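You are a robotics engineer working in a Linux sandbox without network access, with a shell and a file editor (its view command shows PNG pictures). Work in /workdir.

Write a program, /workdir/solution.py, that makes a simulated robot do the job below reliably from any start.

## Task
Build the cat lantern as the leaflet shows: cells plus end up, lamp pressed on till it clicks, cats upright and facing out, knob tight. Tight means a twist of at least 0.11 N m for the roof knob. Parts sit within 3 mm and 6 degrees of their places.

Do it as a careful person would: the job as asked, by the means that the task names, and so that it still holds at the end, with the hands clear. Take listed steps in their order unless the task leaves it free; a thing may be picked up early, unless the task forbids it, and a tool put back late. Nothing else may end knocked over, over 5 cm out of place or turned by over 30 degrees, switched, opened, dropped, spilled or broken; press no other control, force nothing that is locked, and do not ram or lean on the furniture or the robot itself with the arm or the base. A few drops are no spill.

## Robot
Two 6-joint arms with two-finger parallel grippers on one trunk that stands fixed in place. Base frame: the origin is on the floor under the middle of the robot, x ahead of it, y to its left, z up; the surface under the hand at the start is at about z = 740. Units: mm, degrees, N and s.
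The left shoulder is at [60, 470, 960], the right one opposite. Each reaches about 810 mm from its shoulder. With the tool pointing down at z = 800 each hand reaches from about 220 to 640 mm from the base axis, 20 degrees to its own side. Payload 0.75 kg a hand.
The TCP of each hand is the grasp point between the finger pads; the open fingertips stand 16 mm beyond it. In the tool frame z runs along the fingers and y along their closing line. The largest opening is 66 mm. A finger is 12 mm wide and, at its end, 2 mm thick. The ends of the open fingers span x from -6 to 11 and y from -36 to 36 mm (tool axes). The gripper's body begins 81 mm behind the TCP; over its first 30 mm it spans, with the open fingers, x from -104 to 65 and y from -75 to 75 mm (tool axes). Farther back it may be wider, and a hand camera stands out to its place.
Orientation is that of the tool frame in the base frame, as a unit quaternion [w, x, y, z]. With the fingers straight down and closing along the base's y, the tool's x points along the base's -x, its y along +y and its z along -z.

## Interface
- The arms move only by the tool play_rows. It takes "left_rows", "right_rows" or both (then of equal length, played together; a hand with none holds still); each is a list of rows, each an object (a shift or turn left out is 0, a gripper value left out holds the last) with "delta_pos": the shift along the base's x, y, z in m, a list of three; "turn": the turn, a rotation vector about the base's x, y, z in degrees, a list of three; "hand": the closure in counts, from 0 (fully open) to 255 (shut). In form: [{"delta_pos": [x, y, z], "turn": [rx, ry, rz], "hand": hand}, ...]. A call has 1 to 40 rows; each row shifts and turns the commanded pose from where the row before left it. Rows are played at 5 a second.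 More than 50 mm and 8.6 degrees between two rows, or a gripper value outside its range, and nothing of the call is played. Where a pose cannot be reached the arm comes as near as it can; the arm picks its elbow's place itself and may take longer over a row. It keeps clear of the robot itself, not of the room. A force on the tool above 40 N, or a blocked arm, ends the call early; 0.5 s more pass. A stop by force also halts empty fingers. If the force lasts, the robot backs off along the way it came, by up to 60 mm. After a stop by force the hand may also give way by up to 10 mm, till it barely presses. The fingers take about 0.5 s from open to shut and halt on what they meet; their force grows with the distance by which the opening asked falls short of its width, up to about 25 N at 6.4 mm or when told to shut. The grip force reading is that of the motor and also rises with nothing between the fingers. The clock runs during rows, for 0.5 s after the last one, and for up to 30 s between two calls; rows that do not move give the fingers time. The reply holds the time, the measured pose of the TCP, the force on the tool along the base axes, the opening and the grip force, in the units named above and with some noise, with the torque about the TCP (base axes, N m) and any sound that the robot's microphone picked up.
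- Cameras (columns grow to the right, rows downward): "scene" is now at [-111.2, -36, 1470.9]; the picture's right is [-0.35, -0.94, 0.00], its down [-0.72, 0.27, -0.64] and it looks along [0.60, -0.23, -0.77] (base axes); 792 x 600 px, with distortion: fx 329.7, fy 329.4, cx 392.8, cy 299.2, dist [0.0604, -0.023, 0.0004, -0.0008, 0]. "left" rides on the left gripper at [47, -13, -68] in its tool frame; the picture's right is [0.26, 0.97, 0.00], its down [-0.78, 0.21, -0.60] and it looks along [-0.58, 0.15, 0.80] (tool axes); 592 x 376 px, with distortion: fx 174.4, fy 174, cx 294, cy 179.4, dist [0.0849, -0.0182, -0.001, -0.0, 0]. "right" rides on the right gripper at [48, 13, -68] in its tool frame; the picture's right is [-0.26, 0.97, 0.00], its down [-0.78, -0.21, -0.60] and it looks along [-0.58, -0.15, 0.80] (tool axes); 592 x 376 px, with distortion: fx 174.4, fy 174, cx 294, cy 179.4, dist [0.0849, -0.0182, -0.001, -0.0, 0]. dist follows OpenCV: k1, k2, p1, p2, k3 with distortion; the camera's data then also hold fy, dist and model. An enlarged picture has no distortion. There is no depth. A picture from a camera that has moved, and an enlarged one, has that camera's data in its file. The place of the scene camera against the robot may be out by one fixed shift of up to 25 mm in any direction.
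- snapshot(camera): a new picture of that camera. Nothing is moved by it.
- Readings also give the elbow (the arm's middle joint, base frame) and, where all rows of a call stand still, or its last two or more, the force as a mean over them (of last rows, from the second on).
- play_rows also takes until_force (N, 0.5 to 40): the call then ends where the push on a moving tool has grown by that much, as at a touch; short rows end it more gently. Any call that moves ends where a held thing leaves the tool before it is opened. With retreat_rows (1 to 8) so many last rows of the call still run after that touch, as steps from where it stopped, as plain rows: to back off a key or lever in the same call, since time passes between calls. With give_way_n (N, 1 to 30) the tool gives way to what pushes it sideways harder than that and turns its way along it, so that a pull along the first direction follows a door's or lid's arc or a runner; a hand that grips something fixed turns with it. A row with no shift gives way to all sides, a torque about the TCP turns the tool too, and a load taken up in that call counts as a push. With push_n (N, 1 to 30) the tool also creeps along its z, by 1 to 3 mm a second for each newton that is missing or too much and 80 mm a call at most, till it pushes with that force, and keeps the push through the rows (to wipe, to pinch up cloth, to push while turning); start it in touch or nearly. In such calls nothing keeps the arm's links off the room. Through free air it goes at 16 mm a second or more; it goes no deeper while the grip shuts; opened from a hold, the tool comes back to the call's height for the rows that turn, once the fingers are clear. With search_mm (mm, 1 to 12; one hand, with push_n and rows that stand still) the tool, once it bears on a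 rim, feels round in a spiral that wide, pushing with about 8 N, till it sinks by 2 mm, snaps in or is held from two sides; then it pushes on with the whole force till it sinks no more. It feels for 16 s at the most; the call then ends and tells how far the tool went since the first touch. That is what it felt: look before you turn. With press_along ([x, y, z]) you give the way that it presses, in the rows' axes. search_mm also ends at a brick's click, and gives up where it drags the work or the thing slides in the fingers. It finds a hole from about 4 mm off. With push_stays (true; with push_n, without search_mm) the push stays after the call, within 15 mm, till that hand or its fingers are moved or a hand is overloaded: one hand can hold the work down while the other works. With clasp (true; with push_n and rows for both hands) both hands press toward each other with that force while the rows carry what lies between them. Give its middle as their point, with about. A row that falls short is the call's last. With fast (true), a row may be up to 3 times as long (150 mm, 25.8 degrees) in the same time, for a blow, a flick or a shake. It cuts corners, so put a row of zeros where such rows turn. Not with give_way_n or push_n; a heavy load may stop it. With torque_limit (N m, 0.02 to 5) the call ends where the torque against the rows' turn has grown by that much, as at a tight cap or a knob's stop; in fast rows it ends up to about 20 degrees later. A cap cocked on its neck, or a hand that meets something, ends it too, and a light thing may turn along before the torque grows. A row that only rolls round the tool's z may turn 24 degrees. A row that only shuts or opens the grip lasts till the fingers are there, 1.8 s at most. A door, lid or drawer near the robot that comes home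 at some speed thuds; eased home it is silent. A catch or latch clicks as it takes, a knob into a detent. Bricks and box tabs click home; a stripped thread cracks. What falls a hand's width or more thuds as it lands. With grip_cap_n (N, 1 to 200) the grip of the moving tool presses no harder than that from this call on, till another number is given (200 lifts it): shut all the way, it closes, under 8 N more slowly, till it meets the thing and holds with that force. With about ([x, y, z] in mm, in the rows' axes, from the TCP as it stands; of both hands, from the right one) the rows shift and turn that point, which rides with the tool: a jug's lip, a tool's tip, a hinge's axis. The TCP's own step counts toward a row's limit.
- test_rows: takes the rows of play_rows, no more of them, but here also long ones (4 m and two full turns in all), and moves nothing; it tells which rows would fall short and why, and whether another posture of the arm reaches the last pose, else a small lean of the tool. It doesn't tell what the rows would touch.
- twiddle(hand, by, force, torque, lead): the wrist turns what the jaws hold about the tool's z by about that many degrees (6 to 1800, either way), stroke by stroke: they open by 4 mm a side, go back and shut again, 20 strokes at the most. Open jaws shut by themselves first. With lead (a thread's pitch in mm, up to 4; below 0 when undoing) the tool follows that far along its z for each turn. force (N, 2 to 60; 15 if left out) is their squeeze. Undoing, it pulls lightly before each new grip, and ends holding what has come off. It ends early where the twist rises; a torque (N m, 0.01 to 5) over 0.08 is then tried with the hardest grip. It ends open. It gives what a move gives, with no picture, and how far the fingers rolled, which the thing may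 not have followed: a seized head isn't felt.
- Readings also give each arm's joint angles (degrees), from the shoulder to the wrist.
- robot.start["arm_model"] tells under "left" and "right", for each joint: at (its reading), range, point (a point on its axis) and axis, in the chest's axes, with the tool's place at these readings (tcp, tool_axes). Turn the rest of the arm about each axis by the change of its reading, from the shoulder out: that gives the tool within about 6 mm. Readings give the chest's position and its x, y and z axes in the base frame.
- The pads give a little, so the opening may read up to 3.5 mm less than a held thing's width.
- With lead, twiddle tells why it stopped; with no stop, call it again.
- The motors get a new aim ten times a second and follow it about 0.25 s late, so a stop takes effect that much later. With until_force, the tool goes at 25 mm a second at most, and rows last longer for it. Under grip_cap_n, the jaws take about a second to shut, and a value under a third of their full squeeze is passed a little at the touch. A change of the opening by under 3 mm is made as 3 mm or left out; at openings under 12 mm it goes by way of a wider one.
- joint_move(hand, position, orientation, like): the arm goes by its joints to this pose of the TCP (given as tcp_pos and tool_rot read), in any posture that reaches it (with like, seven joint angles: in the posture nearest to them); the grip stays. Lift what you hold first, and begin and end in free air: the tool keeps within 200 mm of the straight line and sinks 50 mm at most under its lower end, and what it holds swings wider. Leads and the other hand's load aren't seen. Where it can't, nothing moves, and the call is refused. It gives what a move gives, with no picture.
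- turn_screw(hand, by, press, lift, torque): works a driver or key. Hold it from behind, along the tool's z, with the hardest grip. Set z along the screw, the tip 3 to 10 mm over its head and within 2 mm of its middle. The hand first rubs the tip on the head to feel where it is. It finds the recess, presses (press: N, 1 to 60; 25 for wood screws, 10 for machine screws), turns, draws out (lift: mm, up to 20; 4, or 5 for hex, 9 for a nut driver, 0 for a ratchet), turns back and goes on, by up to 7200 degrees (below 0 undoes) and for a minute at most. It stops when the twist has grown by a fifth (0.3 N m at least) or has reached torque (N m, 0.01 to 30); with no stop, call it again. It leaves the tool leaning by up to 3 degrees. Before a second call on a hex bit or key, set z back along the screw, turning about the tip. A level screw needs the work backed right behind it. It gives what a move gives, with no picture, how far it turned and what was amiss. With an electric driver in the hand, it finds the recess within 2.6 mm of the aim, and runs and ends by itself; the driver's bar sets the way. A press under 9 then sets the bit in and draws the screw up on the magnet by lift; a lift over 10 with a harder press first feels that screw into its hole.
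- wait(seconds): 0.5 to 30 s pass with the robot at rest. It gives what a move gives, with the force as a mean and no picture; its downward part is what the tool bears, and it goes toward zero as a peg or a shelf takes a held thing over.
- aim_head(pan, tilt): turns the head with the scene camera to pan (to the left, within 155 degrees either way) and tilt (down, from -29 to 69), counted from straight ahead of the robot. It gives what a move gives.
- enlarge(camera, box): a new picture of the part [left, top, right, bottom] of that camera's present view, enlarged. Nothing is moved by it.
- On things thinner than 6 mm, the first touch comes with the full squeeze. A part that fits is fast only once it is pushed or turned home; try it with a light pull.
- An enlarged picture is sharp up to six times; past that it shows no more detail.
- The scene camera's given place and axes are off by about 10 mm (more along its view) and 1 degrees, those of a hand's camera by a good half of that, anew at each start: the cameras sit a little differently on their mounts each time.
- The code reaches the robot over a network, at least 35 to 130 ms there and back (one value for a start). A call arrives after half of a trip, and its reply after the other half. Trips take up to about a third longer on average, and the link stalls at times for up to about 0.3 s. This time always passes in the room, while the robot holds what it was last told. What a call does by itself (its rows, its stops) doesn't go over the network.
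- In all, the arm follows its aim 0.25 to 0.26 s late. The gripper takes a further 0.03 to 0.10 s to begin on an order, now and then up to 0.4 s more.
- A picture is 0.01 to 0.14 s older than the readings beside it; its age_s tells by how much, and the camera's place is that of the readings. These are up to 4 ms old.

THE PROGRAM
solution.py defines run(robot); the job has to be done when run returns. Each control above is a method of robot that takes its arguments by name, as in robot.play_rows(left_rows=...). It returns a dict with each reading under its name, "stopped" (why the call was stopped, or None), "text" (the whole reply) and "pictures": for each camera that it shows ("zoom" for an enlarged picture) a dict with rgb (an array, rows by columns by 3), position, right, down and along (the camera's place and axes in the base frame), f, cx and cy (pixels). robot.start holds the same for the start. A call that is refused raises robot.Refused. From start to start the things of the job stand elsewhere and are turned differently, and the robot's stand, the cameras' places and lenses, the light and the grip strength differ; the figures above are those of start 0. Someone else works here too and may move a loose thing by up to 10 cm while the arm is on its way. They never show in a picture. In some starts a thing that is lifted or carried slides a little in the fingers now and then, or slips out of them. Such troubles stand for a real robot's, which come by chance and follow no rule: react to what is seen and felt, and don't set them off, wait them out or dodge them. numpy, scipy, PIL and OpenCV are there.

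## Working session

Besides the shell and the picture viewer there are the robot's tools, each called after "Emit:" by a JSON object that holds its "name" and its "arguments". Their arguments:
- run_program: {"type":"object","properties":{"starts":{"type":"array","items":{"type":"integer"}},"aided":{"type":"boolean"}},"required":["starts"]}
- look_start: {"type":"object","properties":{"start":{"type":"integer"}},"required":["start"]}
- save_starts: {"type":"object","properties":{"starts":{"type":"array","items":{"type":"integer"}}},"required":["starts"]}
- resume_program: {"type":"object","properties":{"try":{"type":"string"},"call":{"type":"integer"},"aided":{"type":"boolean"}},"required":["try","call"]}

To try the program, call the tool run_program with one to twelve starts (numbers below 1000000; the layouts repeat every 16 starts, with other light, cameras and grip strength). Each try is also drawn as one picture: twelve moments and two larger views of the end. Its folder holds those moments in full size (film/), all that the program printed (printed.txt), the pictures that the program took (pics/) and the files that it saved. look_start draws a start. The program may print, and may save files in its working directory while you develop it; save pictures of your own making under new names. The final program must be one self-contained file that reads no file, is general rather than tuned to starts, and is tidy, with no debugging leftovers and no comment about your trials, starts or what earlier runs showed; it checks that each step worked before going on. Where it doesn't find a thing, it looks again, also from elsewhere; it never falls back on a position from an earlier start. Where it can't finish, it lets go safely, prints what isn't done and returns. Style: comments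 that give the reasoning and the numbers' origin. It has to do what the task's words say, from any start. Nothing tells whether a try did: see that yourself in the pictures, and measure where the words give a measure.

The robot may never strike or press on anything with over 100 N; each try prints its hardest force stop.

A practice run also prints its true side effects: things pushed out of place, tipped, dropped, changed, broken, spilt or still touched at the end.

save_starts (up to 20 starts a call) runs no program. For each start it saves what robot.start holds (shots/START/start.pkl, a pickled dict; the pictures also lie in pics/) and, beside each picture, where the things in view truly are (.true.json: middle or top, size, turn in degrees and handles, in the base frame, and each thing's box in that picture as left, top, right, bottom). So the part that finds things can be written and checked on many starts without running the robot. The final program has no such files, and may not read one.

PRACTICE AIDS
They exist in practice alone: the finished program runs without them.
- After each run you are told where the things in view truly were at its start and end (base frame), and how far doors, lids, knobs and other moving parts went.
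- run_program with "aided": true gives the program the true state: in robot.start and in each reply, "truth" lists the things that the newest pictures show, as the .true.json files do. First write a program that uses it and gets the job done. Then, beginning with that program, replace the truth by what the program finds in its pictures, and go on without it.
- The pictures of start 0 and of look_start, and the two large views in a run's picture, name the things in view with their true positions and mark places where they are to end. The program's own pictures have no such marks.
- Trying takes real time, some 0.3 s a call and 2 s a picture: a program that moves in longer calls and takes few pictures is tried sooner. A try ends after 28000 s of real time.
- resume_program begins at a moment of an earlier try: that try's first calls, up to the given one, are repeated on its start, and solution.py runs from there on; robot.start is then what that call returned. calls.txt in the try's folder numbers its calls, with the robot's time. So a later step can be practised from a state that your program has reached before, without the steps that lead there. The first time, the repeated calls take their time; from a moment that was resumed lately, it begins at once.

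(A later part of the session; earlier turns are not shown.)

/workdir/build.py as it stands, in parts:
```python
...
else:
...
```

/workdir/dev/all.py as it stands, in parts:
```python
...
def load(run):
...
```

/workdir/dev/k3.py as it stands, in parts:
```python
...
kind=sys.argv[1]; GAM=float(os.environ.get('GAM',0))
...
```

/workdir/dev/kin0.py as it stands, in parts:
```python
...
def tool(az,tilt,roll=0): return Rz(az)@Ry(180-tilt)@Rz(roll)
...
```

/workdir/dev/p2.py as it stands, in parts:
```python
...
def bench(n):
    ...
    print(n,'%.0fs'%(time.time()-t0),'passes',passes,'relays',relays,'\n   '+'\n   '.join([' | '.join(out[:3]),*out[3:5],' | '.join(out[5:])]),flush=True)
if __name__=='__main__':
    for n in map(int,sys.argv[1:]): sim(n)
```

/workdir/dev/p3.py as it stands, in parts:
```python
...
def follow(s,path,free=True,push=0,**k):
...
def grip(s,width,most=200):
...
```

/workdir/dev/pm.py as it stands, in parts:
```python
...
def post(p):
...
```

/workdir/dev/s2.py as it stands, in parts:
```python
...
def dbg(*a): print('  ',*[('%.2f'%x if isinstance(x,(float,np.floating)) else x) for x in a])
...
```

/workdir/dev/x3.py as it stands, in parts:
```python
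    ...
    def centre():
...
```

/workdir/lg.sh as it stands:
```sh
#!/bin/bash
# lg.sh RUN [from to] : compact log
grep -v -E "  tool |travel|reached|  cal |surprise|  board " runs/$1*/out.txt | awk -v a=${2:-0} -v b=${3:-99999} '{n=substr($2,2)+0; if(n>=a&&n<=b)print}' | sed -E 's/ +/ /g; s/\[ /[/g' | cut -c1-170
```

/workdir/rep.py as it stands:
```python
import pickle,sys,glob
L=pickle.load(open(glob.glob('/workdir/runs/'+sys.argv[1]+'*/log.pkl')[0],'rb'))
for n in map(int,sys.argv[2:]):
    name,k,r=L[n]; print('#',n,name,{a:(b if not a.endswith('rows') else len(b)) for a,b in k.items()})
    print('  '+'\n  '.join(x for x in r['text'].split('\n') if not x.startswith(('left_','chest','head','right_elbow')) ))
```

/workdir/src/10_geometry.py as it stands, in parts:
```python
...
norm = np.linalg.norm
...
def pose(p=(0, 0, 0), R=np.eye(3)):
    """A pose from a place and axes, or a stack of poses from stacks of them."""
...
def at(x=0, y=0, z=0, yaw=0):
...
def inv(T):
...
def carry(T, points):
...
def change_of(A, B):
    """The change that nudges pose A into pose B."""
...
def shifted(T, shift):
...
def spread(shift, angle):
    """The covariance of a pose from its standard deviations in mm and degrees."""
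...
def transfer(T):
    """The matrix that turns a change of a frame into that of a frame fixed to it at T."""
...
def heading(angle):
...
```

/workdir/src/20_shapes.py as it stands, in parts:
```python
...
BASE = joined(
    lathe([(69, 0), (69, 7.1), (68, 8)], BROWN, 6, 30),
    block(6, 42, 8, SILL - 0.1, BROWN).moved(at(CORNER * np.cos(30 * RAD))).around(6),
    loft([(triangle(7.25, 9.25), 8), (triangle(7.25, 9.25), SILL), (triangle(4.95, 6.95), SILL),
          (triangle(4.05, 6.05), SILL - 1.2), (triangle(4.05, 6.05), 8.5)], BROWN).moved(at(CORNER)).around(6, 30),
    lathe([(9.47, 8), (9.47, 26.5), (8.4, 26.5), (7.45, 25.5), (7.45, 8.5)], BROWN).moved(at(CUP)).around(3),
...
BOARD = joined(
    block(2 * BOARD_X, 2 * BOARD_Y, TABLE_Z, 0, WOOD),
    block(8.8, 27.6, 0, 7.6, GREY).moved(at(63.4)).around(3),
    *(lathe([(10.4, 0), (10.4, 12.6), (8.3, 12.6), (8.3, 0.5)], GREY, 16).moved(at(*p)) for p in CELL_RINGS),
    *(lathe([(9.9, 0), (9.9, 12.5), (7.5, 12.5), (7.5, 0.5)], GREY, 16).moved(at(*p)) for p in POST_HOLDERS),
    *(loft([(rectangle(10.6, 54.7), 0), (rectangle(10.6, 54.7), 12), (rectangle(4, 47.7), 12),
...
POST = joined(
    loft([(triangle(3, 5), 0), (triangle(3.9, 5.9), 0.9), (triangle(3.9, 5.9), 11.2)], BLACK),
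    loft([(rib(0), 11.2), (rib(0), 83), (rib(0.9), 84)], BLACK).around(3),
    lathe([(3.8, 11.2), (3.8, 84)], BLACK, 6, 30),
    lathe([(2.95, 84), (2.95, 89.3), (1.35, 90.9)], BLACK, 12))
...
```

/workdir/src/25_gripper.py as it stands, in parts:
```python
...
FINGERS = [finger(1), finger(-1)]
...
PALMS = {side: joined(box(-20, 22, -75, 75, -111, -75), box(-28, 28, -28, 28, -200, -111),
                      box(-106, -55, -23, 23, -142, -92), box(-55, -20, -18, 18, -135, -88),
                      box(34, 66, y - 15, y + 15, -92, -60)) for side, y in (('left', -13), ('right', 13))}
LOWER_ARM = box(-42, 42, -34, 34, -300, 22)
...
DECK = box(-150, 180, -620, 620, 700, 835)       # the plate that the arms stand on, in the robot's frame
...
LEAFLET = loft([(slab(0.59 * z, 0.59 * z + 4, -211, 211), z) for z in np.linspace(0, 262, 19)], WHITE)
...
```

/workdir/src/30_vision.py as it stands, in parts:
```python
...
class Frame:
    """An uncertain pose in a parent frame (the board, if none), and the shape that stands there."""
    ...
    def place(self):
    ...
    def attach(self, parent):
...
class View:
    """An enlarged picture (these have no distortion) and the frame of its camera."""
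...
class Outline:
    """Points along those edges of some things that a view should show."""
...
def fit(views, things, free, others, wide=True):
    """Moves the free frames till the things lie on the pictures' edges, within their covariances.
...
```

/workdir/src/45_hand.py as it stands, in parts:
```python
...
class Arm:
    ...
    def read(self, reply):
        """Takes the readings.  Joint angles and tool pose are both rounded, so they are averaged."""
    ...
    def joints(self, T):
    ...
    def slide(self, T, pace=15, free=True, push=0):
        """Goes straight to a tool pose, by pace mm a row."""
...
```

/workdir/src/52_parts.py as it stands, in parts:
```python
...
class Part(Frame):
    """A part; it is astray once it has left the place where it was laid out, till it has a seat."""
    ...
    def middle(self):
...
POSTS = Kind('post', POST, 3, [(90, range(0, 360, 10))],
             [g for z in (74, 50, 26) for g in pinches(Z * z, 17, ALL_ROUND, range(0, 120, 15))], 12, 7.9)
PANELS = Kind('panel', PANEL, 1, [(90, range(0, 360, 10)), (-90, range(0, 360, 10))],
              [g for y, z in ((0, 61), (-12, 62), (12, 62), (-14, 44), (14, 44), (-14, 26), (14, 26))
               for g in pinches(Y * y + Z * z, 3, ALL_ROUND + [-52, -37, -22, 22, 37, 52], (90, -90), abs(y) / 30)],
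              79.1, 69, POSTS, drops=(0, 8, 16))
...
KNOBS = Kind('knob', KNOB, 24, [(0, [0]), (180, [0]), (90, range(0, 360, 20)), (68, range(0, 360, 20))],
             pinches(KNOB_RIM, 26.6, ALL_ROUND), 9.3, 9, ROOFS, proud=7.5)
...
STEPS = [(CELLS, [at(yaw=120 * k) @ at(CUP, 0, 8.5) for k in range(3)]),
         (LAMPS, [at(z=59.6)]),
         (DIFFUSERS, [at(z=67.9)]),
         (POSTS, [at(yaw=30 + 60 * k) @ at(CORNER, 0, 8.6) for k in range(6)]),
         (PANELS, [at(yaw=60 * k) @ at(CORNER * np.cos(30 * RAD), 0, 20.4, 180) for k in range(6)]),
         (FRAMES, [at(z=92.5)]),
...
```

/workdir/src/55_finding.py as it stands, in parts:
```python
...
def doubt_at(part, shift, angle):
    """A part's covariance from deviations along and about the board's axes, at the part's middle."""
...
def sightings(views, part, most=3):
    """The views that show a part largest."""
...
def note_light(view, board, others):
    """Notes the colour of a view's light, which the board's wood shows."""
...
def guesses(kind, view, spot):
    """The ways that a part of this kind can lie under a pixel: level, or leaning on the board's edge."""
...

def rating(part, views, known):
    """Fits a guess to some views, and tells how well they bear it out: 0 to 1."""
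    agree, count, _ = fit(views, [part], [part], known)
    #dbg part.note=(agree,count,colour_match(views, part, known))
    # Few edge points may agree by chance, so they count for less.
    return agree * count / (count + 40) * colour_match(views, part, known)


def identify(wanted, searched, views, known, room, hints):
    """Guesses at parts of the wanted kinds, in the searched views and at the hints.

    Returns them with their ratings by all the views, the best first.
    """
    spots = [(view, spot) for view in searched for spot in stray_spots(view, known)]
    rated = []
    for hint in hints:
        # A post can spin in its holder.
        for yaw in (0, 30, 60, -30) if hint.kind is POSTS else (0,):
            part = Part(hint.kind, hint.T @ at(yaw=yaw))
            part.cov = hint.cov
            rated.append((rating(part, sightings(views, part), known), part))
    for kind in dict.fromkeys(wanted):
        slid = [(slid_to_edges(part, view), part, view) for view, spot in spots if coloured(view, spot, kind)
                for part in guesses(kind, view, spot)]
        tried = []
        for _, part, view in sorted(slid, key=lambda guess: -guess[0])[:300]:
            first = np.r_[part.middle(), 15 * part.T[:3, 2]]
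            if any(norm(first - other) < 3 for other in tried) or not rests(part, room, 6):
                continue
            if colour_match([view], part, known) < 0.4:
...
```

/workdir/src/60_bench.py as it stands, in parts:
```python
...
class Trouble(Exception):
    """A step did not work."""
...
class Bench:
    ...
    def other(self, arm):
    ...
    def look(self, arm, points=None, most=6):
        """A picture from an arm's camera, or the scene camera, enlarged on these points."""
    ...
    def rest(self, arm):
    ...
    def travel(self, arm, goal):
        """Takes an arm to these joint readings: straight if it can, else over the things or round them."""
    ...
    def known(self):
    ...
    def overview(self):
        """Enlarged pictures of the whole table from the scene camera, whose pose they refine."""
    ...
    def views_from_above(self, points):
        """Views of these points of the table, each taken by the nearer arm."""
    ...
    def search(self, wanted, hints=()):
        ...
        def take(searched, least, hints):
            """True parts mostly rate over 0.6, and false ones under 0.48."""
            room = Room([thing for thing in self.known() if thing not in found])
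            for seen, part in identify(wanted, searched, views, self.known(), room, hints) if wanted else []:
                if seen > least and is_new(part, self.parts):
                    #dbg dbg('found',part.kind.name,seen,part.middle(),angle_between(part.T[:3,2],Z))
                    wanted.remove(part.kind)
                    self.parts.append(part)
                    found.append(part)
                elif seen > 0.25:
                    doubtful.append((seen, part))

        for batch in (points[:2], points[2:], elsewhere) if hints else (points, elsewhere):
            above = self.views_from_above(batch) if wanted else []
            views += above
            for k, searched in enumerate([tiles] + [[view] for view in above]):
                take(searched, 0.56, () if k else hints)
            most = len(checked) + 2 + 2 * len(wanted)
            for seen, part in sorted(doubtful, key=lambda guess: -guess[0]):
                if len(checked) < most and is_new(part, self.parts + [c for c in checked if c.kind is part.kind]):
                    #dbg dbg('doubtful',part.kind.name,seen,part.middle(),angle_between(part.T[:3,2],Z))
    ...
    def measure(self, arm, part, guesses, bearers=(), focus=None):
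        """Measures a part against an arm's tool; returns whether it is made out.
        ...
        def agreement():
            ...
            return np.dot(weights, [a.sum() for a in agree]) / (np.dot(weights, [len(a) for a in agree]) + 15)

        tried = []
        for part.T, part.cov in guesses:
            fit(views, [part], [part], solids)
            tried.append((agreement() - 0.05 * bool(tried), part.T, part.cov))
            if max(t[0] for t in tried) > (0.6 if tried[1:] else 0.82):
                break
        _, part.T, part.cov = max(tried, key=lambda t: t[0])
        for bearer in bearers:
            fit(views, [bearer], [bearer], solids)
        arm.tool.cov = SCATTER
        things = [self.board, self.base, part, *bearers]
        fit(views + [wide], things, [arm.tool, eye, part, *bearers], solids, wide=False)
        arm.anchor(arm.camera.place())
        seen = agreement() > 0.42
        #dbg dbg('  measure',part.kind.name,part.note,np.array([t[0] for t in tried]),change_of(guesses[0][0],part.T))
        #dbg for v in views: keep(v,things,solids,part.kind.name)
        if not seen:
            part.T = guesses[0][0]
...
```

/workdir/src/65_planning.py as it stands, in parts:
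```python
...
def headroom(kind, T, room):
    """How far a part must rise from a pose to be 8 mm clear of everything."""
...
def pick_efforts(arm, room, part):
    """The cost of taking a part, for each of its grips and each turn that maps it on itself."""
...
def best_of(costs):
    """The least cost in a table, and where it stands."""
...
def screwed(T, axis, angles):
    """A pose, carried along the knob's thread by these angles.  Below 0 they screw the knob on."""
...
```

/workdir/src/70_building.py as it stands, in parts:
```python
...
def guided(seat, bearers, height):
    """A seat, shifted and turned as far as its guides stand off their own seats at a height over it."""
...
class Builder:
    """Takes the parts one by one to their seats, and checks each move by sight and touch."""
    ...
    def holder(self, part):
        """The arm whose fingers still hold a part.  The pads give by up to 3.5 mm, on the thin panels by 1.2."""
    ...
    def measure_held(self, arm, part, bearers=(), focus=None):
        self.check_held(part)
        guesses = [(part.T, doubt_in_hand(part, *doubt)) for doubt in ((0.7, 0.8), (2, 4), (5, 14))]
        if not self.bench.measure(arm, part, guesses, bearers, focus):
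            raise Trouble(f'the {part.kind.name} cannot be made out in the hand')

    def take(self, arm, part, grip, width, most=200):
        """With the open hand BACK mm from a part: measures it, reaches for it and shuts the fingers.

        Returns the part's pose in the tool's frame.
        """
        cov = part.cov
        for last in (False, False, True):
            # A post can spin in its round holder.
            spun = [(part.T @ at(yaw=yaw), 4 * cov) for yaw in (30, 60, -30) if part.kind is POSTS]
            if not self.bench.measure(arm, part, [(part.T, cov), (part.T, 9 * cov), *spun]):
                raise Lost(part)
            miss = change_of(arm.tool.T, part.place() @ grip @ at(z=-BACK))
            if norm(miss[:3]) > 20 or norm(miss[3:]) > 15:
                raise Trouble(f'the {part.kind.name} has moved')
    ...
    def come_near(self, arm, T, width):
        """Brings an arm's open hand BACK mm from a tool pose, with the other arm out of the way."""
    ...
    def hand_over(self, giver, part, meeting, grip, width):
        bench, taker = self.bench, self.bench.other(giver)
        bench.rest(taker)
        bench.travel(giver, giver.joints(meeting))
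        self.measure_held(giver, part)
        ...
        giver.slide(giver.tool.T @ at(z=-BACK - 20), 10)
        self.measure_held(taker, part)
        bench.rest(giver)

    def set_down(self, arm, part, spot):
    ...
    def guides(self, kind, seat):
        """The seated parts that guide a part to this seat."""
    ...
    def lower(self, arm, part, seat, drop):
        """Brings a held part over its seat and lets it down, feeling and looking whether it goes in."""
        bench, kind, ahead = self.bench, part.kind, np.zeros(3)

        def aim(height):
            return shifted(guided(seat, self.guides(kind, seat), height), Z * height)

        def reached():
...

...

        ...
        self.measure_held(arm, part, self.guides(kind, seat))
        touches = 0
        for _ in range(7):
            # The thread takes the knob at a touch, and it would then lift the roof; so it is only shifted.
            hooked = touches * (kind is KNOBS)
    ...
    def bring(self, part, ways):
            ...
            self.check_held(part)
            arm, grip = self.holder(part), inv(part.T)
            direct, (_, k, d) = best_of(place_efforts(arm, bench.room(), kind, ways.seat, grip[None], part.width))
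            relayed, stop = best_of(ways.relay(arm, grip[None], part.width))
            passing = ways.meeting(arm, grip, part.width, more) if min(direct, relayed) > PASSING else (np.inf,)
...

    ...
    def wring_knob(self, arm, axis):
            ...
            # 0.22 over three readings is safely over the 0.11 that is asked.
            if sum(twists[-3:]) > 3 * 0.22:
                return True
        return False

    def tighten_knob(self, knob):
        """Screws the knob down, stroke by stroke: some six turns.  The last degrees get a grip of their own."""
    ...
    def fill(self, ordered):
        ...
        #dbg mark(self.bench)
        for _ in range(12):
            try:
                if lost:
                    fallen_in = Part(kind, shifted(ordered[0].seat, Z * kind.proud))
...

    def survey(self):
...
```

```bash
cd /workdir/dev && cat > sp.py <<'E'
from all import *
K={k.name:k for k,_ in STEPS}
def scene(m):
    parts=[Part(K[n],T) for n,T in m['parts']]
    body=[Frame(T,shape=s) for side,b in zip(('right','left'),m['bodies']) for T,s in zip(b,[*FINGERS,PALMS[side],LOWER_ARM])]
    solids=[Frame(at(),shape=BOARD),Frame(at(),shape=BASE),Frame(m['deck'],shape=DECK),*parts,*body]
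    views=[View(dict(v,rgb=cv2.imdecode(v['png'],1)),Frame(v['cam'])) for v in m['views']]
    views=views[-3:] if len(views)>3 and not views[-2].f==0 and m['views'][-3]['scene'] else views[-2:]
    return parts[m['part']],views,solids
def score(part,views,solids):
    al=[];en=[]
    for v in views:
        o=Outline(v,[part],solids,most=3000); a=o.agreement()
        z=carry(inv(part.T)@v.camera.place(),o.points)[:,2] if len(a) else np.zeros(0)
        al.append(a); en.append(a[(z<11.5)|(z>82.5)])
    f=lambda x: sum(a.sum() for a in x)/(sum(len(a) for a in x)+15)
    return f(al),f(en)
if __name__=='__main__':
  R=[]
  for run in sys.argv[1:]:
    M=pickle.load(open(f'../keep/m_020_start{run}.pkl','rb')); last=None
    for m in M:
        if m['kind']!='post' or not m['inhand']: continue
        part,views,solids=scene(m); T0=part.T
        if len(views)==3: continue
        S=[]
        for yaw in range(-60,60,12):
            part.T=T0@at(yaw=yaw); part.cov=transfer(pose(-Z*45))@spread(.4,(.4,.4,5))@transfer(pose(-Z*45)).T
            fit(views,[part],[part],solids,wide=False); S.append((*score(part,views,solids),change_of(T0,part.T)[5]))
        S=np.array(S); R.append((run,m['n'],m['held'],S))
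        print(run,m['n'],'held' if m['held'] else 'take','all best %4.0f %.2f (0: %.2f)'%(S[S[:,0].argmax(),2],S[:,0].max(),S[5,0]),' ends best %4.0f %.2f (0: %.2f)'%(S[S[:,1].argmax(),2],S[:,1].max(),S[5,1]),flush=True)
  pickle.dump(R,open('/tmp/sp_%s.pkl'%sys.argv[1],'wb'))
E
export OMP_NUM_THREADS=1 OPENBLAS_NUM_THREADS=1; (python sp.py 64 65 66 67 68 > /tmp/a.txt & python sp.py 71 72 74 75 76 77 79 > /tmp/b.txt; wait); cat /tmp/a.txt /tmp/b.txt
```

```text
64 305 held all best   -0 0.65 (0: 0.65)  ends best   -0 0.50 (0: 0.50)
64 341 held all best   -0 0.62 (0: 0.62)  ends best    0 0.48 (0: 0.47)
64 373 held all best  -48 0.60 (0: 0.45)  ends best   46 0.48 (0: 0.25)
64 443 held all best  -48 0.59 (0: 0.45)  ends best   46 0.51 (0: 0.27)
64 513 held all best  -48 0.59 (0: 0.45)  ends best   46 0.48 (0: 0.27)
64 583 held all best  -73 0.62 (0: 0.48)  ends best  -73 0.55 (0: 0.25)
64 588 take all best  -18 0.77 (0: 0.59)  ends best  -18 0.65 (0: 0.43)
64 593 held all best  -26 0.74 (0: 0.68)  ends best  -26 0.52 (0: 0.35)
64 598 take all best  -25 0.82 (0: 0.70)  ends best  -25 0.52 (0: 0.31)
64 606 held all best  -23 0.75 (0: 0.63)  ends best  -23 0.54 (0: 0.33)
64 611 held all best  -24 0.66 (0: 0.59)  ends best  -24 0.72 (0: 0.46)
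64 687 held all best  -25 0.66 (0: 0.57)  ends best  -25 0.65 (0: 0.40)
64 762 held all best  -23 0.66 (0: 0.56)  ends best  -23 0.60 (0: 0.40)
64 767 take all best    0 0.62 (0: 0.61)  ends best    0 0.61 (0: 0.61)
64 772 held all best    0 0.76 (0: 0.76)  ends best    0 0.66 (0: 0.65)
64 777 take all best   -2 0.82 (0: 0.80)  ends best    0 0.68 (0: 0.66)
64 786 held all best    0 0.74 (0: 0.73)  ends best    0 0.54 (0: 0.53)
64 791 held all best    0 0.68 (0: 0.68)  ends best    0 0.50 (0: 0.50)
64 822 held all best   -0 0.57 (0: 0.57)  ends best   -0 0.48 (0: 0.48)
64 866 held all best    0 0.62 (0: 0.61)  ends best    0 0.57 (0: 0.56)
64 913 held all best    0 0.70 (0: 0.68)  ends best    0 0.57 (0: 0.54)
65 323 held all best    0 0.70 (0: 0.70)  ends best    0 0.66 (0: 0.66)
65 354 held all best   -0 0.59 (0: 0.59)  ends best   -0 0.63 (0: 0.63)
65 386 held all best    0 0.74 (0: 0.74)  ends best   -0 0.63 (0: 0.63)
65 419 held all best    0 0.63 (0: 0.63)  ends best    0 0.68 (0: 0.68)
65 455 held all best    1 0.72 (0: 0.69)  ends best    1 0.61 (0: 0.57)
65 490 held all best    0 0.59 (0: 0.59)  ends best    0 0.53 (0: 0.53)
66 316 held all best    0 0.59 (0: 0.59)  ends best    0 0.60 (0: 0.60)
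66 350 held all best  -71 0.63 (0: 0.59)  ends best    0 0.56 (0: 0.56)
66 383 held all best    0 0.75 (0: 0.74)  ends best    0 0.67 (0: 0.66)
66 417 held all best   -0 0.59 (0: 0.58)  ends best   -0 0.54 (0: 0.53)
66 451 held all best    0 0.73 (0: 0.72)  ends best    0 0.67 (0: 0.65)
66 490 held all best   -0 0.55 (0: 0.55)  ends best   -0 0.53 (0: 0.52)
67 285 held all best    0 0.61 (0: 0.60)  ends best    0 0.57 (0: 0.55)
67 318 held all best   -0 0.60 (0: 0.60)  ends best   -0 0.55 (0: 0.55)
67 354 held all best   -0 0.66 (0: 0.66)  ends best   -0 0.52 (0: 0.51)
67 387 held all best    0 0.73 (0: 0.72)  ends best    0 0.56 (0: 0.53)
67 421 held all best    0 0.61 (0: 0.61)  ends best    0 0.55 (0: 0.55)
67 452 held all best   25 0.62 (0: 0.56)  ends best   -0 0.56 (0: 0.55)
68 318 held all best    0 0.69 (0: 0.69)  ends best    0 0.63 (0: 0.62)
68 353 held all best    0 0.68 (0: 0.65)  ends best    0 0.48 (0: 0.47)
68 392 held all best    0 0.67 (0: 0.67)  ends best    0 0.55 (0: 0.55)
68 429 held all best    0 0.57 (0: 0.57)  ends best    0 0.58 (0: 0.58)
68 462 held all best    0 0.70 (0: 0.70)  ends best    0 0.57 (0: 0.56)
68 496 held all best   -0 0.52 (0: 0.52)  ends best   -0 0.48 (0: 0.48)
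71 269 held all best    0 0.69 (0: 0.69)  ends best    0 0.56 (0: 0.56)
71 302 held all best   -0 0.72 (0: 0.71)  ends best   -0 0.68 (0: 0.66)
71 336 held all best   -0 0.60 (0: 0.59)  ends best   -0 0.40 (0: 0.39)
71 368 held all best  -24 0.77 (0: 0.77)  ends best    0 0.72 (0: 0.72)
71 400 held all best   -0 0.73 (0: 0.73)  ends best   -0 0.59 (0: 0.58)
71 433 held all best    0 0.62 (0: 0.61)  ends best    0 0.50 (0: 0.48)
72 312 held all best    0 0.69 (0: 0.68)  ends best    0 0.53 (0: 0.52)
72 345 held all best   -0 0.73 (0: 0.73)  ends best   -0 0.66 (0: 0.66)
72 380 held all best   -0 0.81 (0: 0.81)  ends best   -0 0.79 (0: 0.79)
72 416 held all best    0 0.63 (0: 0.63)  ends best   -0 0.56 (0: 0.56)
72 450 held all best   -0 0.62 (0: 0.62)  ends best   -0 0.57 (0: 0.57)
72 493 held all best   -0 0.71 (0: 0.71)  ends best   -0 0.59 (0: 0.59)
74 305 held all best  -25 0.57 (0: 0.51)  ends best    0 0.51 (0: 0.51)
74 337 held all best    0 0.70 (0: 0.70)  ends best    0 0.61 (0: 0.61)
74 368 held all best   -1 0.67 (0: 0.66)  ends best   -0 0.56 (0: 0.56)
74 401 held all best    0 0.72 (0: 0.71)  ends best    0 0.58 (0: 0.57)
74 444 held all best   -0 0.62 (0: 0.62)  ends best   -0 0.55 (0: 0.53)
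74 477 held all best   -0 0.57 (0: 0.57)  ends best   -0 0.53 (0: 0.53)
75 317 held all best   -0 0.69 (0: 0.69)  ends best    0 0.60 (0: 0.60)
75 352 held all best    0 0.64 (0: 0.64)  ends best    0 0.63 (0: 0.63)
75 396 held all best    0 0.50 (0: 0.50)  ends best    0 0.35 (0: 0.35)
75 431 held all best    0 0.73 (0: 0.73)  ends best    0 0.61 (0: 0.61)
75 464 held all best   26 0.62 (0: 0.55)  ends best   -0 0.57 (0: 0.54)
75 497 held all best   -0 0.53 (0: 0.52)  ends best   -0 0.57 (0: 0.55)
76 296 held all best    0 0.53 (0: 0.53)  ends best    0 0.50 (0: 0.49)
76 328 held all best   -0 0.62 (0: 0.62)  ends best   -0 0.50 (0: 0.48)
76 362 held all best    0 0.71 (0: 0.71)  ends best    0 0.55 (0: 0.54)
76 395 held all best    0 0.65 (0: 0.65)  ends best    0 0.48 (0: 0.48)
76 428 held all best   -0 0.58 (0: 0.58)  ends best   -0 0.46 (0: 0.46)
76 463 held all best  -72 0.54 (0: 0.52)  ends best   -0 0.50 (0: 0.50)
77 286 held all best    0 0.71 (0: 0.71)  ends best    0 0.60 (0: 0.60)
77 323 held all best    0 0.71 (0: 0.71)  ends best    0 0.64 (0: 0.64)
77 357 held all best   25 0.62 (0: 0.62)  ends best    0 0.60 (0: 0.60)
77 391 held all best   -0 0.53 (0: 0.52)  ends best   -0 0.62 (0: 0.58)
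77 425 held all best   25 0.58 (0: 0.55)  ends best    0 0.50 (0: 0.50)
77 460 held all best   -0 0.67 (0: 0.67)  ends best   -0 0.59 (0: 0.59)
79 251 held all best    0 0.55 (0: 0.55)  ends best    0 0.54 (0: 0.54)
79 289 held all best   -0 0.63 (0: 0.63)  ends best   -0 0.52 (0: 0.50)
79 323 held all best    0 0.68 (0: 0.68)  ends best    0 0.56 (0: 0.56)
79 356 held all best    0 0.58 (0: 0.58)  ends best    0 0.46 (0: 0.46)
79 390 held all best    0 0.69 (0: 0.68)  ends best    0 0.56 (0: 0.55)
79 424 held all best    0 0.56 (0: 0.56)  ends best    0 0.53 (0: 0.53)
```

```bash
cd /workdir/dev && sed -e "s/or not m\['inhand'\]: continue/or m['inhand']: continue/; s/'held' if m\['held'\] else 'take'/'seat' if T0[1,3]<100 else 'hold'/" sp.py > sp2.py && export OMP_NUM_THREADS=1 OPENBLAS_NUM_THREADS=1; time (python sp2.py 64 65 66 67 68 71 > /tmp/a.txt & python sp2.py 72 74 75 76 77 79 > /tmp/b.txt; wait); cat /tmp/a.txt /tmp/b.txt | wc -l;  cat /tmp/a.txt /tmp/b.txt | awk '{y=$12; if (y>4||y<-4) print}'
```

```text
152
64 328 hold all best    0 0.69 (0: 0.69)  ends best   48 0.59 (0: 0.35)
64 365 hold all best   -0 0.68 (0: 0.67)  ends best   48 0.57 (0: 0.34)
real	0m49.272s
user	1m34.553s
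sys	0m0.372s
```

```bash
cd /workdir
ls runs | grep 013; ./lg.sh 013_start24 | grep -n -E "TROUBLE|LOST|GAVE|reply|heard" | head -20; ./lg.sh 013_start26 | grep -n -E "TROUBLE|LOST|GAVE|reply|heard" | head -20; grep -l -E "thud|left the tool|leaves" runs/*/out.txt
```

```text
013_start21
013_start23
013_start24
013_start26
221: 768.9 #577 TROUBLE the panel does not go into its seat
232: 790.8 #598 TROUBLE the panel does not sit right
263: 860.6 #662 TROUBLE the panel does not go into its seat
305: 988.5 #763 TROUBLE no clear way for the right arm
308: 993.0 #769 TROUBLE no clear way for the right arm
311: 997.3 #775 TROUBLE no clear way for the right arm
314:1001.9 #781 TROUBLE no clear way for the right arm
317:1006.3 #787 TROUBLE no clear way for the right arm
318:1006.3 #787 GAVE UP no clear way for the right arm
31: 194.1 #88 TROUBLE the cell does not sit right
44: 238.4 #125 TROUBLE the cell does not sit right
107: 412.2 #274 TROUBLE the lamp does not go into its seat
115: 434.1 #293 TROUBLE the lamp is not where it was
116: 502.1 #323 GAVE UP a lamp is nowhere to be seen
runs/020_start74/out.txt
runs/020_start77/out.txt
```

```bash
cd /workdir && grep -n -E "thud|left the tool|leaves" runs/020_start7[47]/out.txt | cut -c1-250; grep -h "reply" runs/0{18,19,20}_*/out.txt | sed -E 's/^ *[0-9.]+ #[0-9]+ +//' | sed -E 's/[0-9.]+/N/g' | cut -c1-200 | sort | uniq -c | sort -rn | head -20; ./lg.sh 013_start24 577 680 | grep -v " down " | head -40
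```

```text
runs/020_start74/out.txt:760:1391.0 #948    reply play_rows stopped in row 40 (right hand): the held thing left the tool; the commanded pose is now the measured one []
runs/020_start77/out.txt:702:1180.6 #875    reply play_rows stopped in row 5 (right hand): the held thing left the tool; the commanded pose is now the measured one []
     31 reply play_rows stopped in row N (right hand): the torque grew by the amount asked; the commanded pose is now the measured one []
      2 reply play_rows stopped in row N (right hand): the held thing left the tool; the commanded pose is now the measured one []
      1 reply play_rows stopped in row N (right hand): the force on the tool passed its limit at N N (the readings are from after the stop); the commanded pose is now the measured one []
 768.9 #577 BLOCKED panel
 768.9 #577 TROUBLE the panel does not go into its seat
 768.9 #577 bring left 2.63 0 inf
 771.3 #582 measure panel [(0.95, 189), (0.86, 125)] [-0.06 0.07 -0.23 0.09 0.07 0.01]
 774.9 #588 measure panel [(0.94, 191), (0.89, 115), (0.99, 222)] [0.06 -0.4 0.27 -0.4 -0.07 -0.07]
 774.9 #588 hover [0.64 0.55 -3.49] [0.6 -0.6 -2.1]
 790.8 #598 measure panel [(0.63, 211), (0.17, 60)] [-1.62 -0.39 5.83 1.08 0.87 0.41]
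 790.8 #598 SEATED panel [-1.84 -0.53 5.83 1.09 0.86 -0.33]
 790.8 #598 TROUBLE the panel does not sit right
 790.8 #598 CHOSE panel [48.62 325. 35.62] left tilt 22.00 [0. 0. 61.]
 798.7 #604 measure panel [(0.97, 221), (0.94, 141)] [-1.22 -0.16 0.71 -0.08 1.45 0.17]
 801.3 #609 measure panel [(0.92, 210), (0.94, 141)] [0.81 0.33 -1.03 0.02 0.27 -0.13]
 810.3 #614 gripped panel 1.80 [-0.05 0.36 0.12 0.15 -0.12 -0.08] [0. 0.1 0. ]
 812.4 #615 bring left 2.91 0 inf
 818.1 #620 measure panel [(0.94, 196), (0.85, 122)] [0.15 0.11 1.2 0.08 0.04 -0.4 ]
 821.5 #626 measure panel [(0.91, 191), (0.84, 119), (0.99, 225)] [-0.21 0.09 0.21 0.1 0.15 -0.01]
 821.5 #626 hover [0.25 -2.06 8.4 ] [-7.9 10.6 -0.8]
 827.6 #627 BLOCKED panel
 829.6 #633 measure panel [(0.96, 190), (0.87, 119), (0.99, 219)] [0.27 0.1 0.53 0.14 -0.29 0.07]
 829.6 #633 hover [-2. -0.12 -7.67] [6.6 -9.4 1.7]
 834.1 #634 BLOCKED panel
 836.1 #640 measure panel [(0.9, 192), (0.88, 120), (0.95, 221)] [0.01 -0.1 -0.31 -0.18 0.05 0. ]
 836.1 #640 hover [-1.59 -0.78 -6.53] [3.1 -4.3 0.6]
 840.8 #641 BLOCKED panel
 842.8 #647 measure panel [(0.94, 192), (0.86, 118), (0.96, 221)] [0.01 0.29 0.43 0.33 -0.08 -0.06]
 842.8 #647 hover [-3.01 1.62 -8.27] [-6.7 8.8 -4.3]
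 847.3 #648 BLOCKED panel
 849.3 #654 measure panel [(0.91, 192), (0.88, 119), (0.96, 219)] [-0.04 -0.64 -0.2 -0.62 0.07 0.03]
 849.3 #654 hover [-1.88 -0.63 -7.62] [4.7 -6.3 -0.6]
 854.0 #655 BLOCKED panel
 856.2 #661 measure panel [(0.89, 170), (0.9, 116), (0.95, 183)] [-0.02 -0.1 0.1 -0.07 0. 0.01]
 856.2 #661 hover [-2.43 -0.52 -9.34] [-1.8 2.5 -2.4]
 860.6 #662 BLOCKED panel
 860.6 #662 TROUBLE the panel does not go into its seat
 860.6 #662 bring left 3.22 0 inf
 863.0 #667 measure panel [(0.96, 189), (0.83, 121)] [-0.01 0.04 -0.1 0.04 -0. -0.07]
 866.4 #673 measure panel [(0.96, 190), (0.84, 119), (0.98, 219)] [0.05 0.22 0.15 0.24 -0.04 0.1 ]
 866.4 #673 hover [-0.84 -0.52 -1.21] [2.2 -2.9 1.4]
 871.7 #674 BLOCKED panel
 873.9 #680 measure panel [(0.92, 168), (0.87, 116), (0.96, 184)] [-0.04 0.13 -0.49 0.04 0.11 0. ]
```

```bash
cd /workdir && ./lg.sh 020_start77 855 940 | head -50; echo; ./lg.sh 020_start74 944 960 | head; ls runs/020_start77 | grep -E "^o0(8[6-9]|9[0-2])" | tr '\n' ' '; python rep.py 020_start77 874 875 | cut -c1-400 | head -50
```

```text
1156.2 #857 measure roof [(0.83, 402), (0.77, 422), (0.75, 422)] [0.74 0.69] [-0. 0.01 0.02 -0.06 -0.06 -0.08]
1156.2 #857 line [0.17 0.57 0. -0.09 -0.04 0.12] 2.14
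1159.4 #858 down 0.00 0 [-0.58 0.2 0.53] [-2. -2.7 -2.5]
1160.7 #859 down -1 2 [-0.24 0.12 1.12] [-3.8 -4.4 -2.8]
1164.2 #865 measure roof [(0.84, 492), (0.84, 423)] [0.82 0.76] [0.07 0.36 -0.12 -0.26 -0.02 -0.05]
1164.2 #865 SEATED roof [0.16 0.38 -0.12 -0.26 -0.02 -0.1 ]
1164.2 #865 mem 271
1164.2 #865 CHOSE knob [-100.11 18.2 13.6 ] right tilt 30.00 [0. -0. 17.]
1171.6 #870 measure knob [(0.9, 195)] [0.83] [0.39 -0.51 -0.87 0.04 0.19 2.04]
1178.8 #874 gripped knob 25.50 [0.89 0.8 -1.05 -0.02 0.21 -0.26] [-1. -4.2 -0.4]
1180.6 #875 reply play_rows stopped in row 5 (right hand): the held thing left the tool; the commanded pose is now the measured one []
1180.6 #875 TROUBLE the knob is not where it was
1200.7 #888 found knob 0.60 [-100.57 19.35 13.34] 0.27
1200.7 #888 CHOSE knob [-100.57 19.35 13.34] right tilt 15.00 [0. 0. 17.]
1217.4 #894 measure knob [(0.49, 37), (0.96, 119)] [0.81 0.78] [-0.02 -0.44 0.38 0.69 -1.17 1.11]
1219.5 #898 measure knob [(0.7, 20), (0.96, 118)] [0.83] [0.11 0.12 -0.01 0.46 -0.61 -0.27]
1226.4 #902 gripped knob 25.50 [0.56 -0.2 -1.84 -0.06 -0.06 0.18] [-4.5 -8. 0.3]
1228.4 #903 bring right 0.55 0 4.39 inf
1236.0 #907 measure knob [(0.76, 78), (0.8, 148)] [0.71 0.66] [-0.29 -0.31 -0.17 -0.85 1.03 0.42]
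1238.6 #908 down 14.30 0 [-0.18 -0.59 0.81] [-7.3 -5. -3.1]
1238.6 #912 measure knob [(0.83, 78), (0.79, 148), (0.81, 223)] [0.72 0.68] [-0.17 0.03 0.06 0.09 0.23 -0.71]
1238.6 #912 line [0.29 0.45 0. 0.06 0.38 -0.65] 15.12
1241.8 #913 down 9.50 0 [-0.7 -0.09 1.5 ] [4.5 4.3 0.2]
1243.3 #914 down 8.50 2 [0.79 -0.91 0.85] [5.2 4.1 1. ]
1244.9 #915 down 7.50 3 [0.42 -0.37 0.4 ] [-2.4 -1.4 -1.6]
1244.9 #919 measure knob [(0.82, 78), (0.78, 150), (0.81, 210)] [0.74 0.69] [0.06 -0.01 0.2 0.27 -0.06 0.63]
1244.9 #919 line [-0.03 0.07 0. 0.26 0.05 0.29] 8.17
1247.4 #920 down 7.50 0 [0.38 0.2 0.67] [6.8 4.5 2.5]
1248.8 #921 down 6.50 2 [0.42 0.41 1.59] [8.6 5.4 3.5]
1252.7 #922 STROKE right 80 [-0.14 0.6 149.39] [40.59 22.37 85.93 4.59 56.24 160.81] 0.06 [5. 4.4 -0.7] None
1256.2 #928 measure knob [(0.83, 90), (0.92, 132)] [0.76 0.69] [0.11 -0.59 0.27 -0.13 -0.19 0.17]
1256.2 #928 SEATED knob [0.59 -0.9 7.77 -0.13 -0.19 0.3 ]
1269.4 #934 measure knob [(0.85, 100), (0.93, 184)] [0.78 0.72] [0.22 0.07 -0.25 0.25 -0.04 0.01]
1276.8 #938 gripped knob 26.20 [-0.72 -0.19 0.44 -0.18 0.01 -0.03] [6.5 5.5 1.4]
1276.8 #938 KNOB 7.52 0.25 lean 0.14 False
1292.8 #940 STROKE right 320 [-0.28 1.01 149.02] [42.64 31.72 69.43 -1.42 77.44 160.44] -0.01 [-6.5 -6.2 0.9] None

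1379.8 #947 gripped knob 26.10 [-1.08 -0.52 -0.55 -0.04 0.22 -0.44] [-7.3 -9. 0.7]
1379.8 #947 KNOB 0.03 0.21 lean 0.34 False
1391.0 #948 reply play_rows stopped in row 40 (right hand): the held thing left the tool; the commanded pose is now the measured one []
1391.0 #948 STROKE right 320 [-1.52 -0.51 141.51] [53.92 42.07 51.85 -1.61 86.17 158. ] -0.02 [-0.4 -1.9 0.9] stopped in row 40 (r
1406.6 #956 measure knob [(0.91, 96), (0.93, 180)] [0.74 0.69] [0.01 0.63 -0.43 -0.43 0.21 0.17]
1412.3 #959 gripped knob 25.50 [-0.04 -0.08 0.62 0.05 -0.04 -0.05] [2.6 1.4 1.5]
1412.3 #959 KNOB -0.41 0.49 lean 0.49 True
1413.1 #960 twist -0.01 [-3.46 -1.01 168.2 ] [0.4 0.2 0.4]
o0865_292.jpg o0865_293.jpg o0870_294.jpg o0870_295.jpg o0894_296.jpg o0894_297.jpg o0898_298.jpg o0898_299.jpg o0907_300.jpg o0907_301.jpg o0912_302.jpg o0912_303.jpg o0912_304.jpg o0919_305.jpg o0919_306.jpg o0919_307.jpg o0928_308.jpg o0928_309.jpg # 874 play_rows {'right_rows': 1}
  t: 1178.8
  right_tcp_pos: [329.1, -108.7, 780.0]
  right_tool_rot: [0.254, -0.181, 0.949, 0.038]
  right_ft_force: [-1.0, -4.2, -0.4]
  right_mean force: [0.0, -1.42, 0.01]
  right_torque: [0.36, 0.03, 0.23]
  right_gripper_width: 25.5
  right_finger_force: 32.9
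  right_joint angles: [61.9, 28.5, 0.0, 115.3, -56.7, 23.6, 90.6]
  right joints allow a turn about the tool's z of: [80.0, -140.0]
# 875 play_rows {'right_rows': 7}
  t: 1180.6
  right_tcp_pos: [329.8, -106.1, 802.6]
  right_tool_rot: [0.257, -0.182, 0.948, 0.041]
  right_ft_force: [0.6, 0.2, 0.2]
  right_torque: [-0.1, -0.01, -0.07]
  right_gripper_width: 0.0
  right_finger_force: 25.2
  right_joint angles: [62.0, 25.2, 0.0, 115.1, -51.8, 25.3, 85.0]
  right joints allow a turn about the tool's z of: [90.0, -260.0]
  stopped in row 5 (right hand): the held thing left the tool; the commanded pose is now the measured one
```

```bash
cd /workdir
python - <<'E'
import re
def sub(f,a,b,n=1):
    s=open(f).read(); assert s.count(a)>=1,(f,a); assert n==0 or s.count(a)==n,(f,a,s.count(a)); open(f,'w').write(s.replace(a,b))
F='src/55_finding.py'
sub(F,'''def rating(part, views, known):
    """Fits a guess to some views, and tells how well they bear it out: 0 to 1."""
    agree, count, _ = fit(views, [part], [part], known)
''','''def find_spin(post, views, others):
    """Turns a post about its axis to where its ends fit best; its shaft looks alike from all sides."""
    first, cov, tried, J = post.T, post.cov, [], transfer(pose(-POST.middle))
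    for yaw in range(-60, 60, 12):
        post.T, post.cov = first @ at(yaw=yaw), J @ spread(0.4, (0.4, 0.4, 5)) @ J.T
        fit(views, [post], [post], others, wide=False)
        agree = []
        for outline in (Outline(view, [post], others, most=3000) for view in views):
            z = carry(inv(post.place()) @ outline.view.camera.place(), outline.points)[:, 2]
            agree += list(outline.agreement()[(z < 11.5) | (z > 82.5)])
        tried.append((sum(agree) / (len(agree) + 15), post.T))
    best = max(tried, key=lambda t: t[0])[1]
    post.T, post.cov = best if abs(change_of(first, best)[5]) > 6 else first, cov


def rating(part, views, known):
    """Fits a guess to some views, and tells how well they bear it out: 0 to 1."""
    agree, count, _ = fit(views, [part], [part], known)
    if part.kind is POSTS and agree > 0.25:
        find_spin(part, views, known)
        agree, count, _ = fit(views, [part], [part], known, wide=False)
''')
sub(F,'''    rated = []
    for hint in hints:
        # A post can spin in its holder.
        for yaw in (0, 30, 60, -30) if hint.kind is POSTS else (0,):
            part = Part(hint.kind, hint.T @ at(yaw=yaw))
            part.cov = hint.cov
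            rated.append((rating(part, sightings(views, part), known), part))
''','''    rated = []
    for hint in hints:
        part = Part(hint.kind, hint.T)
        part.cov = hint.cov
        rated.append((rating(part, sightings(views, part), known), part))
''')
F='src/60_bench.py'
sub(F,'''        _, part.T, part.cov = max(tried, key=lambda t: t[0])
''','''        _, part.T, part.cov = max(tried, key=lambda t: t[0])
        if part.kind is POSTS and focus is None:
            find_spin(part, views, solids)
''')
sub(F,'''            """True parts mostly rate over 0.6, and false ones under 0.48."""
''','''            """Accepts the guesses that rate over least, and keeps weaker ones for a second look."""
''')
sub(F,'''        for batch in (points[:2]''','''        # Stray edges of like colour can bear out nearly half of an outline, so a sure find needs more than that.
        for batch in (points[:2]''')
F='src/70_building.py'
sub(F,'''            # A post can spin in its round holder.
            spun = [(part.T @ at(yaw=yaw), 4 * cov) for yaw in (30, 60, -30) if part.kind is POSTS]
            if not self.bench.measure(arm, part, [(part.T, cov), (part.T, 9 * cov), *spun]):
''','''            if not self.bench.measure(arm, part, [(part.T, cov), (part.T, 9 * cov)]):
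''')
sub(F,'''            raise Trouble(f'the {part.kind.name} cannot be made out in the hand')
''','''            raise Trouble(f'the {part.kind.name} cannot be made out in the hand')
        if norm(change_of(guesses[0][0], part.T)[3:]) > 15:
            raise Trouble(f'the {part.kind.name} has turned in the fingers')
''')
sub(F,'''        bench.rest(taker)
        bench.travel(giver''','''        bench.travel(giver''')
sub(F,'''        self.measure_held(taker, part)
        bench.rest(giver)
''','''        self.measure_held(taker, part)
''')
sub(F,'''            arm, grip = self.holder(part), inv(part.T)
''','''            arm, grip = self.holder(part), inv(part.T)
            bench.rest(bench.other(arm))
''')
sub(F,'''        bench, kind, ahead = self.bench, part.kind, np.zeros(3)

        def aim(height):
            return shifted(guided(seat, self.guides(kind, seat), height), Z * height)
''','''        bench, kind, ahead, touches = self.bench, part.kind, np.zeros(3), 0

        def aim(height):
            """The pictures may be off by a millimetre; so after two vain touches the aim goes round at that distance."""
            aside = heading(137 * touches) * (touches > 1 and kind is not KNOBS)
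            return shifted(guided(seat, self.guides(kind, seat), height), Z * height + aside)
''')
sub(F,'''        touches = 0
        for _ in range(7):
            # The thread''','''        for _ in range(7):
            # The thread''')
sub(F,'''            if sum(twists[-3:]) > 3 * 0.22:
                return True
''','''            if sum(twists[-3:]) > 3 * 0.22:
                # The twist has taken the roof to the end of its play.  Unpressed, it follows back to the middle.
                arm.follow(arm.joints(screwed(arm.tool.T, axis, np.arange(1, 4))), False)
                return True
''')
sub(F,"        for _ in range(12):\n            try:\n                if lost:","        for _ in range(16):\n            try:\n                if lost:")
E
grep -n "def heading" -A4 src/10_geometry.py; grep -n "def transfer" -A10 src/10_geometry.py; grep -n "^class Shape" -A42 src/10_geometry.py
```

```text
78:def heading(angle):
79-    return np.array([np.cos(angle * RAD), np.sin(angle * RAD), 0])
80-
81-
82-def bearing(v):
70:def transfer(T):
71-    """The matrix that turns a change of a frame into that of a frame fixed to it at T."""
72-    A = np.zeros((6, 6))
73-    A[:3, :3] = A[3:, 3:] = T[:3, :3].T
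74-    A[:3, 3:] = T[:3, :3].T @ np.cross(np.eye(3), T[:3, 3]).T * RAD
75-    return A
76-
77-
78-def heading(angle):
79-    return np.array([np.cos(angle * RAD), np.sin(angle * RAD), 0])
80-
96:class Shape:
97-    """A surface: triangles with their colours, and the edges that may show in a picture."""
98-
99-    def __init__(self, triangles, colours, edges, normals, sharp):
100-        self.triangles, self.colours = triangles, colours
101-        self.edges, self.normals, self.sharp = edges, normals, sharp
102-        corners = triangles.reshape(-1, 3)
103-        self.low, self.high = corners.min(0), corners.max(0)
104-        self.middle = (self.low + self.high) / 2
105-        self.radius = norm(corners - self.middle, axis=1).max()
106-
107-    def moved(self, T):
108-        return Shape(carry(T, self.triangles), self.colours, carry(T, self.edges),
109-                     self.normals @ T[:3, :3].T, self.sharp)
110-
111-    def around(self, count, phase=0):
112-        return joined(*(self.moved(at(yaw=phase + k * 360 / count)) for k in range(count)))
113-
114-
115-def joined(*shapes):
116-    return Shape(*(np.concatenate([getattr(s, name) for s in shapes])
117-                   for name in ('triangles', 'colours', 'edges', 'normals', 'sharp')))
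118-
119-
120-def loft(layers, colour):
121-    """The closed surface through outlines given as (corners, z).
122-
123-    Corners run anticlockwise; layers go up the outside and down into any hollow.
124-    colour is one RGB value, or one for each band from the bottom cap to the top cap.
125-    """
126-    rings = [np.c_[outline, np.full(len(outline), z)] for outline, z in layers]
127-    rings = np.array([rings[0] * 0 + rings[0].mean(0), *rings, rings[-1] * 0 + rings[-1].mean(0)])
128-    ahead = np.roll(rings, -1, axis=1)
129-    a, b, c, d = rings[:-1], ahead[:-1], ahead[1:], rings[1:]
130-    normal = unit(np.cross(c - a, d - b))
131-    paint = np.broadcast_to(np.reshape(colour, (-1, 1, 3)), a.shape).astype(float)
132-    triangles = np.concatenate([np.stack([a, b, c], 2)[1:], np.stack([a, c, d], 2)[:-1]])
133-    colours = np.concatenate([paint[1:], paint[:-1]])
134-    edges = np.concatenate([np.stack([a, b], 2)[1:], np.stack([a, d], 2)[1:-1]]).reshape(-1, 2, 3)
135-    normals = np.concatenate([np.stack([normal[:-1], normal[1:]], 2),
136-                              np.stack([np.roll(normal, 1, axis=1), normal], 2)[1:-1]]).reshape(-1, 2, 3)
137-    # Faces that meet at over 35 degrees, or differ in colour, show their edge from any side.
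138-    sharp = (normals[:, 0] * normals[:, 1]).sum(1) < np.cos(35 * RAD)
```

```bash
cd /workdir && cat dev/s2.py; ls keep | head -50; cat > dev/x4.py <<'E'
def build(self):
    b=self.bench; self.survey(); rnd=np.random.default_rng(int(abs(b.robot.start['left_tcp_pos'][0]*1000+b.eye.T[0,3]*1000)))
    gone=[]
    for kind,mode in ((PANELS,'lift'),(POSTS,'lift'),(PANELS,'lift'),(PANELS,'carry'),(POSTS,'carry')):
        try:
            parts=[p for p in b.parts if p.kind is kind]; rnd.shuffle(parts)
            for part in parts:
                room=b.room([part]); top=kind.grips[:,2,3]>55
                c=np.array([pick_efforts(a,room,part)+np.where(top,0,9)[:,None] for a in b.arms]); cost,(a,g,t)=best_of(c)
                if cost<6: break
            arm,grip,width=b.arms[a],kind.turns[t]@kind.grips[g],kind.widths[g]
            self.come_near(arm,part.T@grip,width); part.cov=doubt_at(part,(2,2,.7),(1.5,1.5,3)); was=part.T
            held=self.take(arm,part,grip,width); rise=headroom(kind,part.T,b.room([part]))
            part.parent,part.T,part.width=arm.tool,held,width
            arm.slide(shifted(arm.tool.T,Z*(rnd.uniform(13,26) if mode=='lift' else rise)),7)
            if mode=='carry':
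                b.travel(arm,arm.joints(shifted(arm.tool.T,np.array([rnd.uniform(-120,-60),rnd.uniform(-170,-80),rnd.uniform(40,80)]))))
            dbg('DROP',kind.name,mode,part.place()[:3,3])
            arm.grip(width+5); part.attach(None); b.parts.remove(part); gone.append((kind.name,was,part.T)); arm.read(b.robot.wait(seconds=1))
            arm.slide(shifted(arm.tool.T,Z*30)); b.rest(arm)
        except Trouble as e:
            dbg('TROUBLE',e)
            if part in b.parts: b.parts.remove(part); gone.append((kind.name,part.T,part.T))
    tiles=[note_light(v,b.board,b.known()) for v in b.overview()]
    above=b.views_from_above([(x, y) for x, ys in ((-150, (-70, 140, 350)), (90, (-70, 140, 300, 420))) for y in ys])
    def sl(v): return dict(png=cv2.imencode('.png',v.raw)[1],f=v.f,cx=v.centre[0],cy=v.centre[1],cam=v.camera.place(),light=v.light,covers=[c.T for c in v.covers])
    pickle.dump(dict(tiles=[sl(v) for v in tiles],above=[sl(v) for v in above],gone=gone,parts=[(p.kind.name,p.T) for p in b.parts],leaflet=(b.leaflet.T,b.leaflet.shape is LEAFLET),deck=b.deck.T),open('drop.pkl','wb'))
Builder.build=build
_vi=View.__init__
def vi(s,p,c): _vi(s,p,c); s.raw=np.array(p['rgb'],np.uint8)
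View.__init__=vi
E
python build.py dev dev/x4.py
```

```text
# offline: the first round of search on saved survey views, with the second looks planned only
from s1 import *
def dbg(*a): print('  ',*[('%.2f'%x if isinstance(x,(float,np.floating)) else x) for x in a])
import all as A; A.dbg=dbg
for run in sys.argv[1:]:
    b,V=sv(run); t=time.time(); print(run)
    for a in b.arms: a.q=b.rest_joints(a); a.width=66; a.update()
    b.overview=lambda:[v for v in V if v.scene]
    n=[0]
    def above(p):
        n[0]+=1
        if n[0]>1: raise StopIteration
        return [v for v in V if not v.scene]
    b.views_from_above=above
    def nv(arm,point,eyes,size):
        q=b.vantage(arm,point,eyes)
        print('      look',arm.side,None if q is None else (q,(arm.tool_at(q)@arm.camera.T)[:3,3]-point)); return []
    b.near_view=nv
    try: b.search([CELLS,CELLS,CELLS,LAMPS,DIFFUSERS,ROOFS,KNOBS])
    except StopIteration: print('   second round')
    print('   %.0f s'%(time.time()-t),flush=True)
007_start10
008_start16
008_start17
009_start18
009_start19
009_start20
009_start21
009_start22
009_start23
009_start24
010_start25
010_start26
010_start27
010_start28
010_start29
010_start30
010_start31
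011_start21
011_start23
011_start24
011_start26
013_start21
013_start23
013_start24
013_start26
019_start49
019_start50
019_start51
019_start52
019_start53
019_start54
019_start57
019_start59
019_start60
019_start61
019_start62
019_start63
m_018_start32.pkl
m_018_start36.pkl
m_018_start39.pkl
m_018_start40.pkl
m_018_start42.pkl
m_019_start53.pkl
m_019_start54.pkl
m_019_start57.pkl
m_019_start60.pkl
m_019_start62.pkl
m_019_start63.pkl
m_020_start64.pkl
m_020_start65.pkl
2419 lines
```

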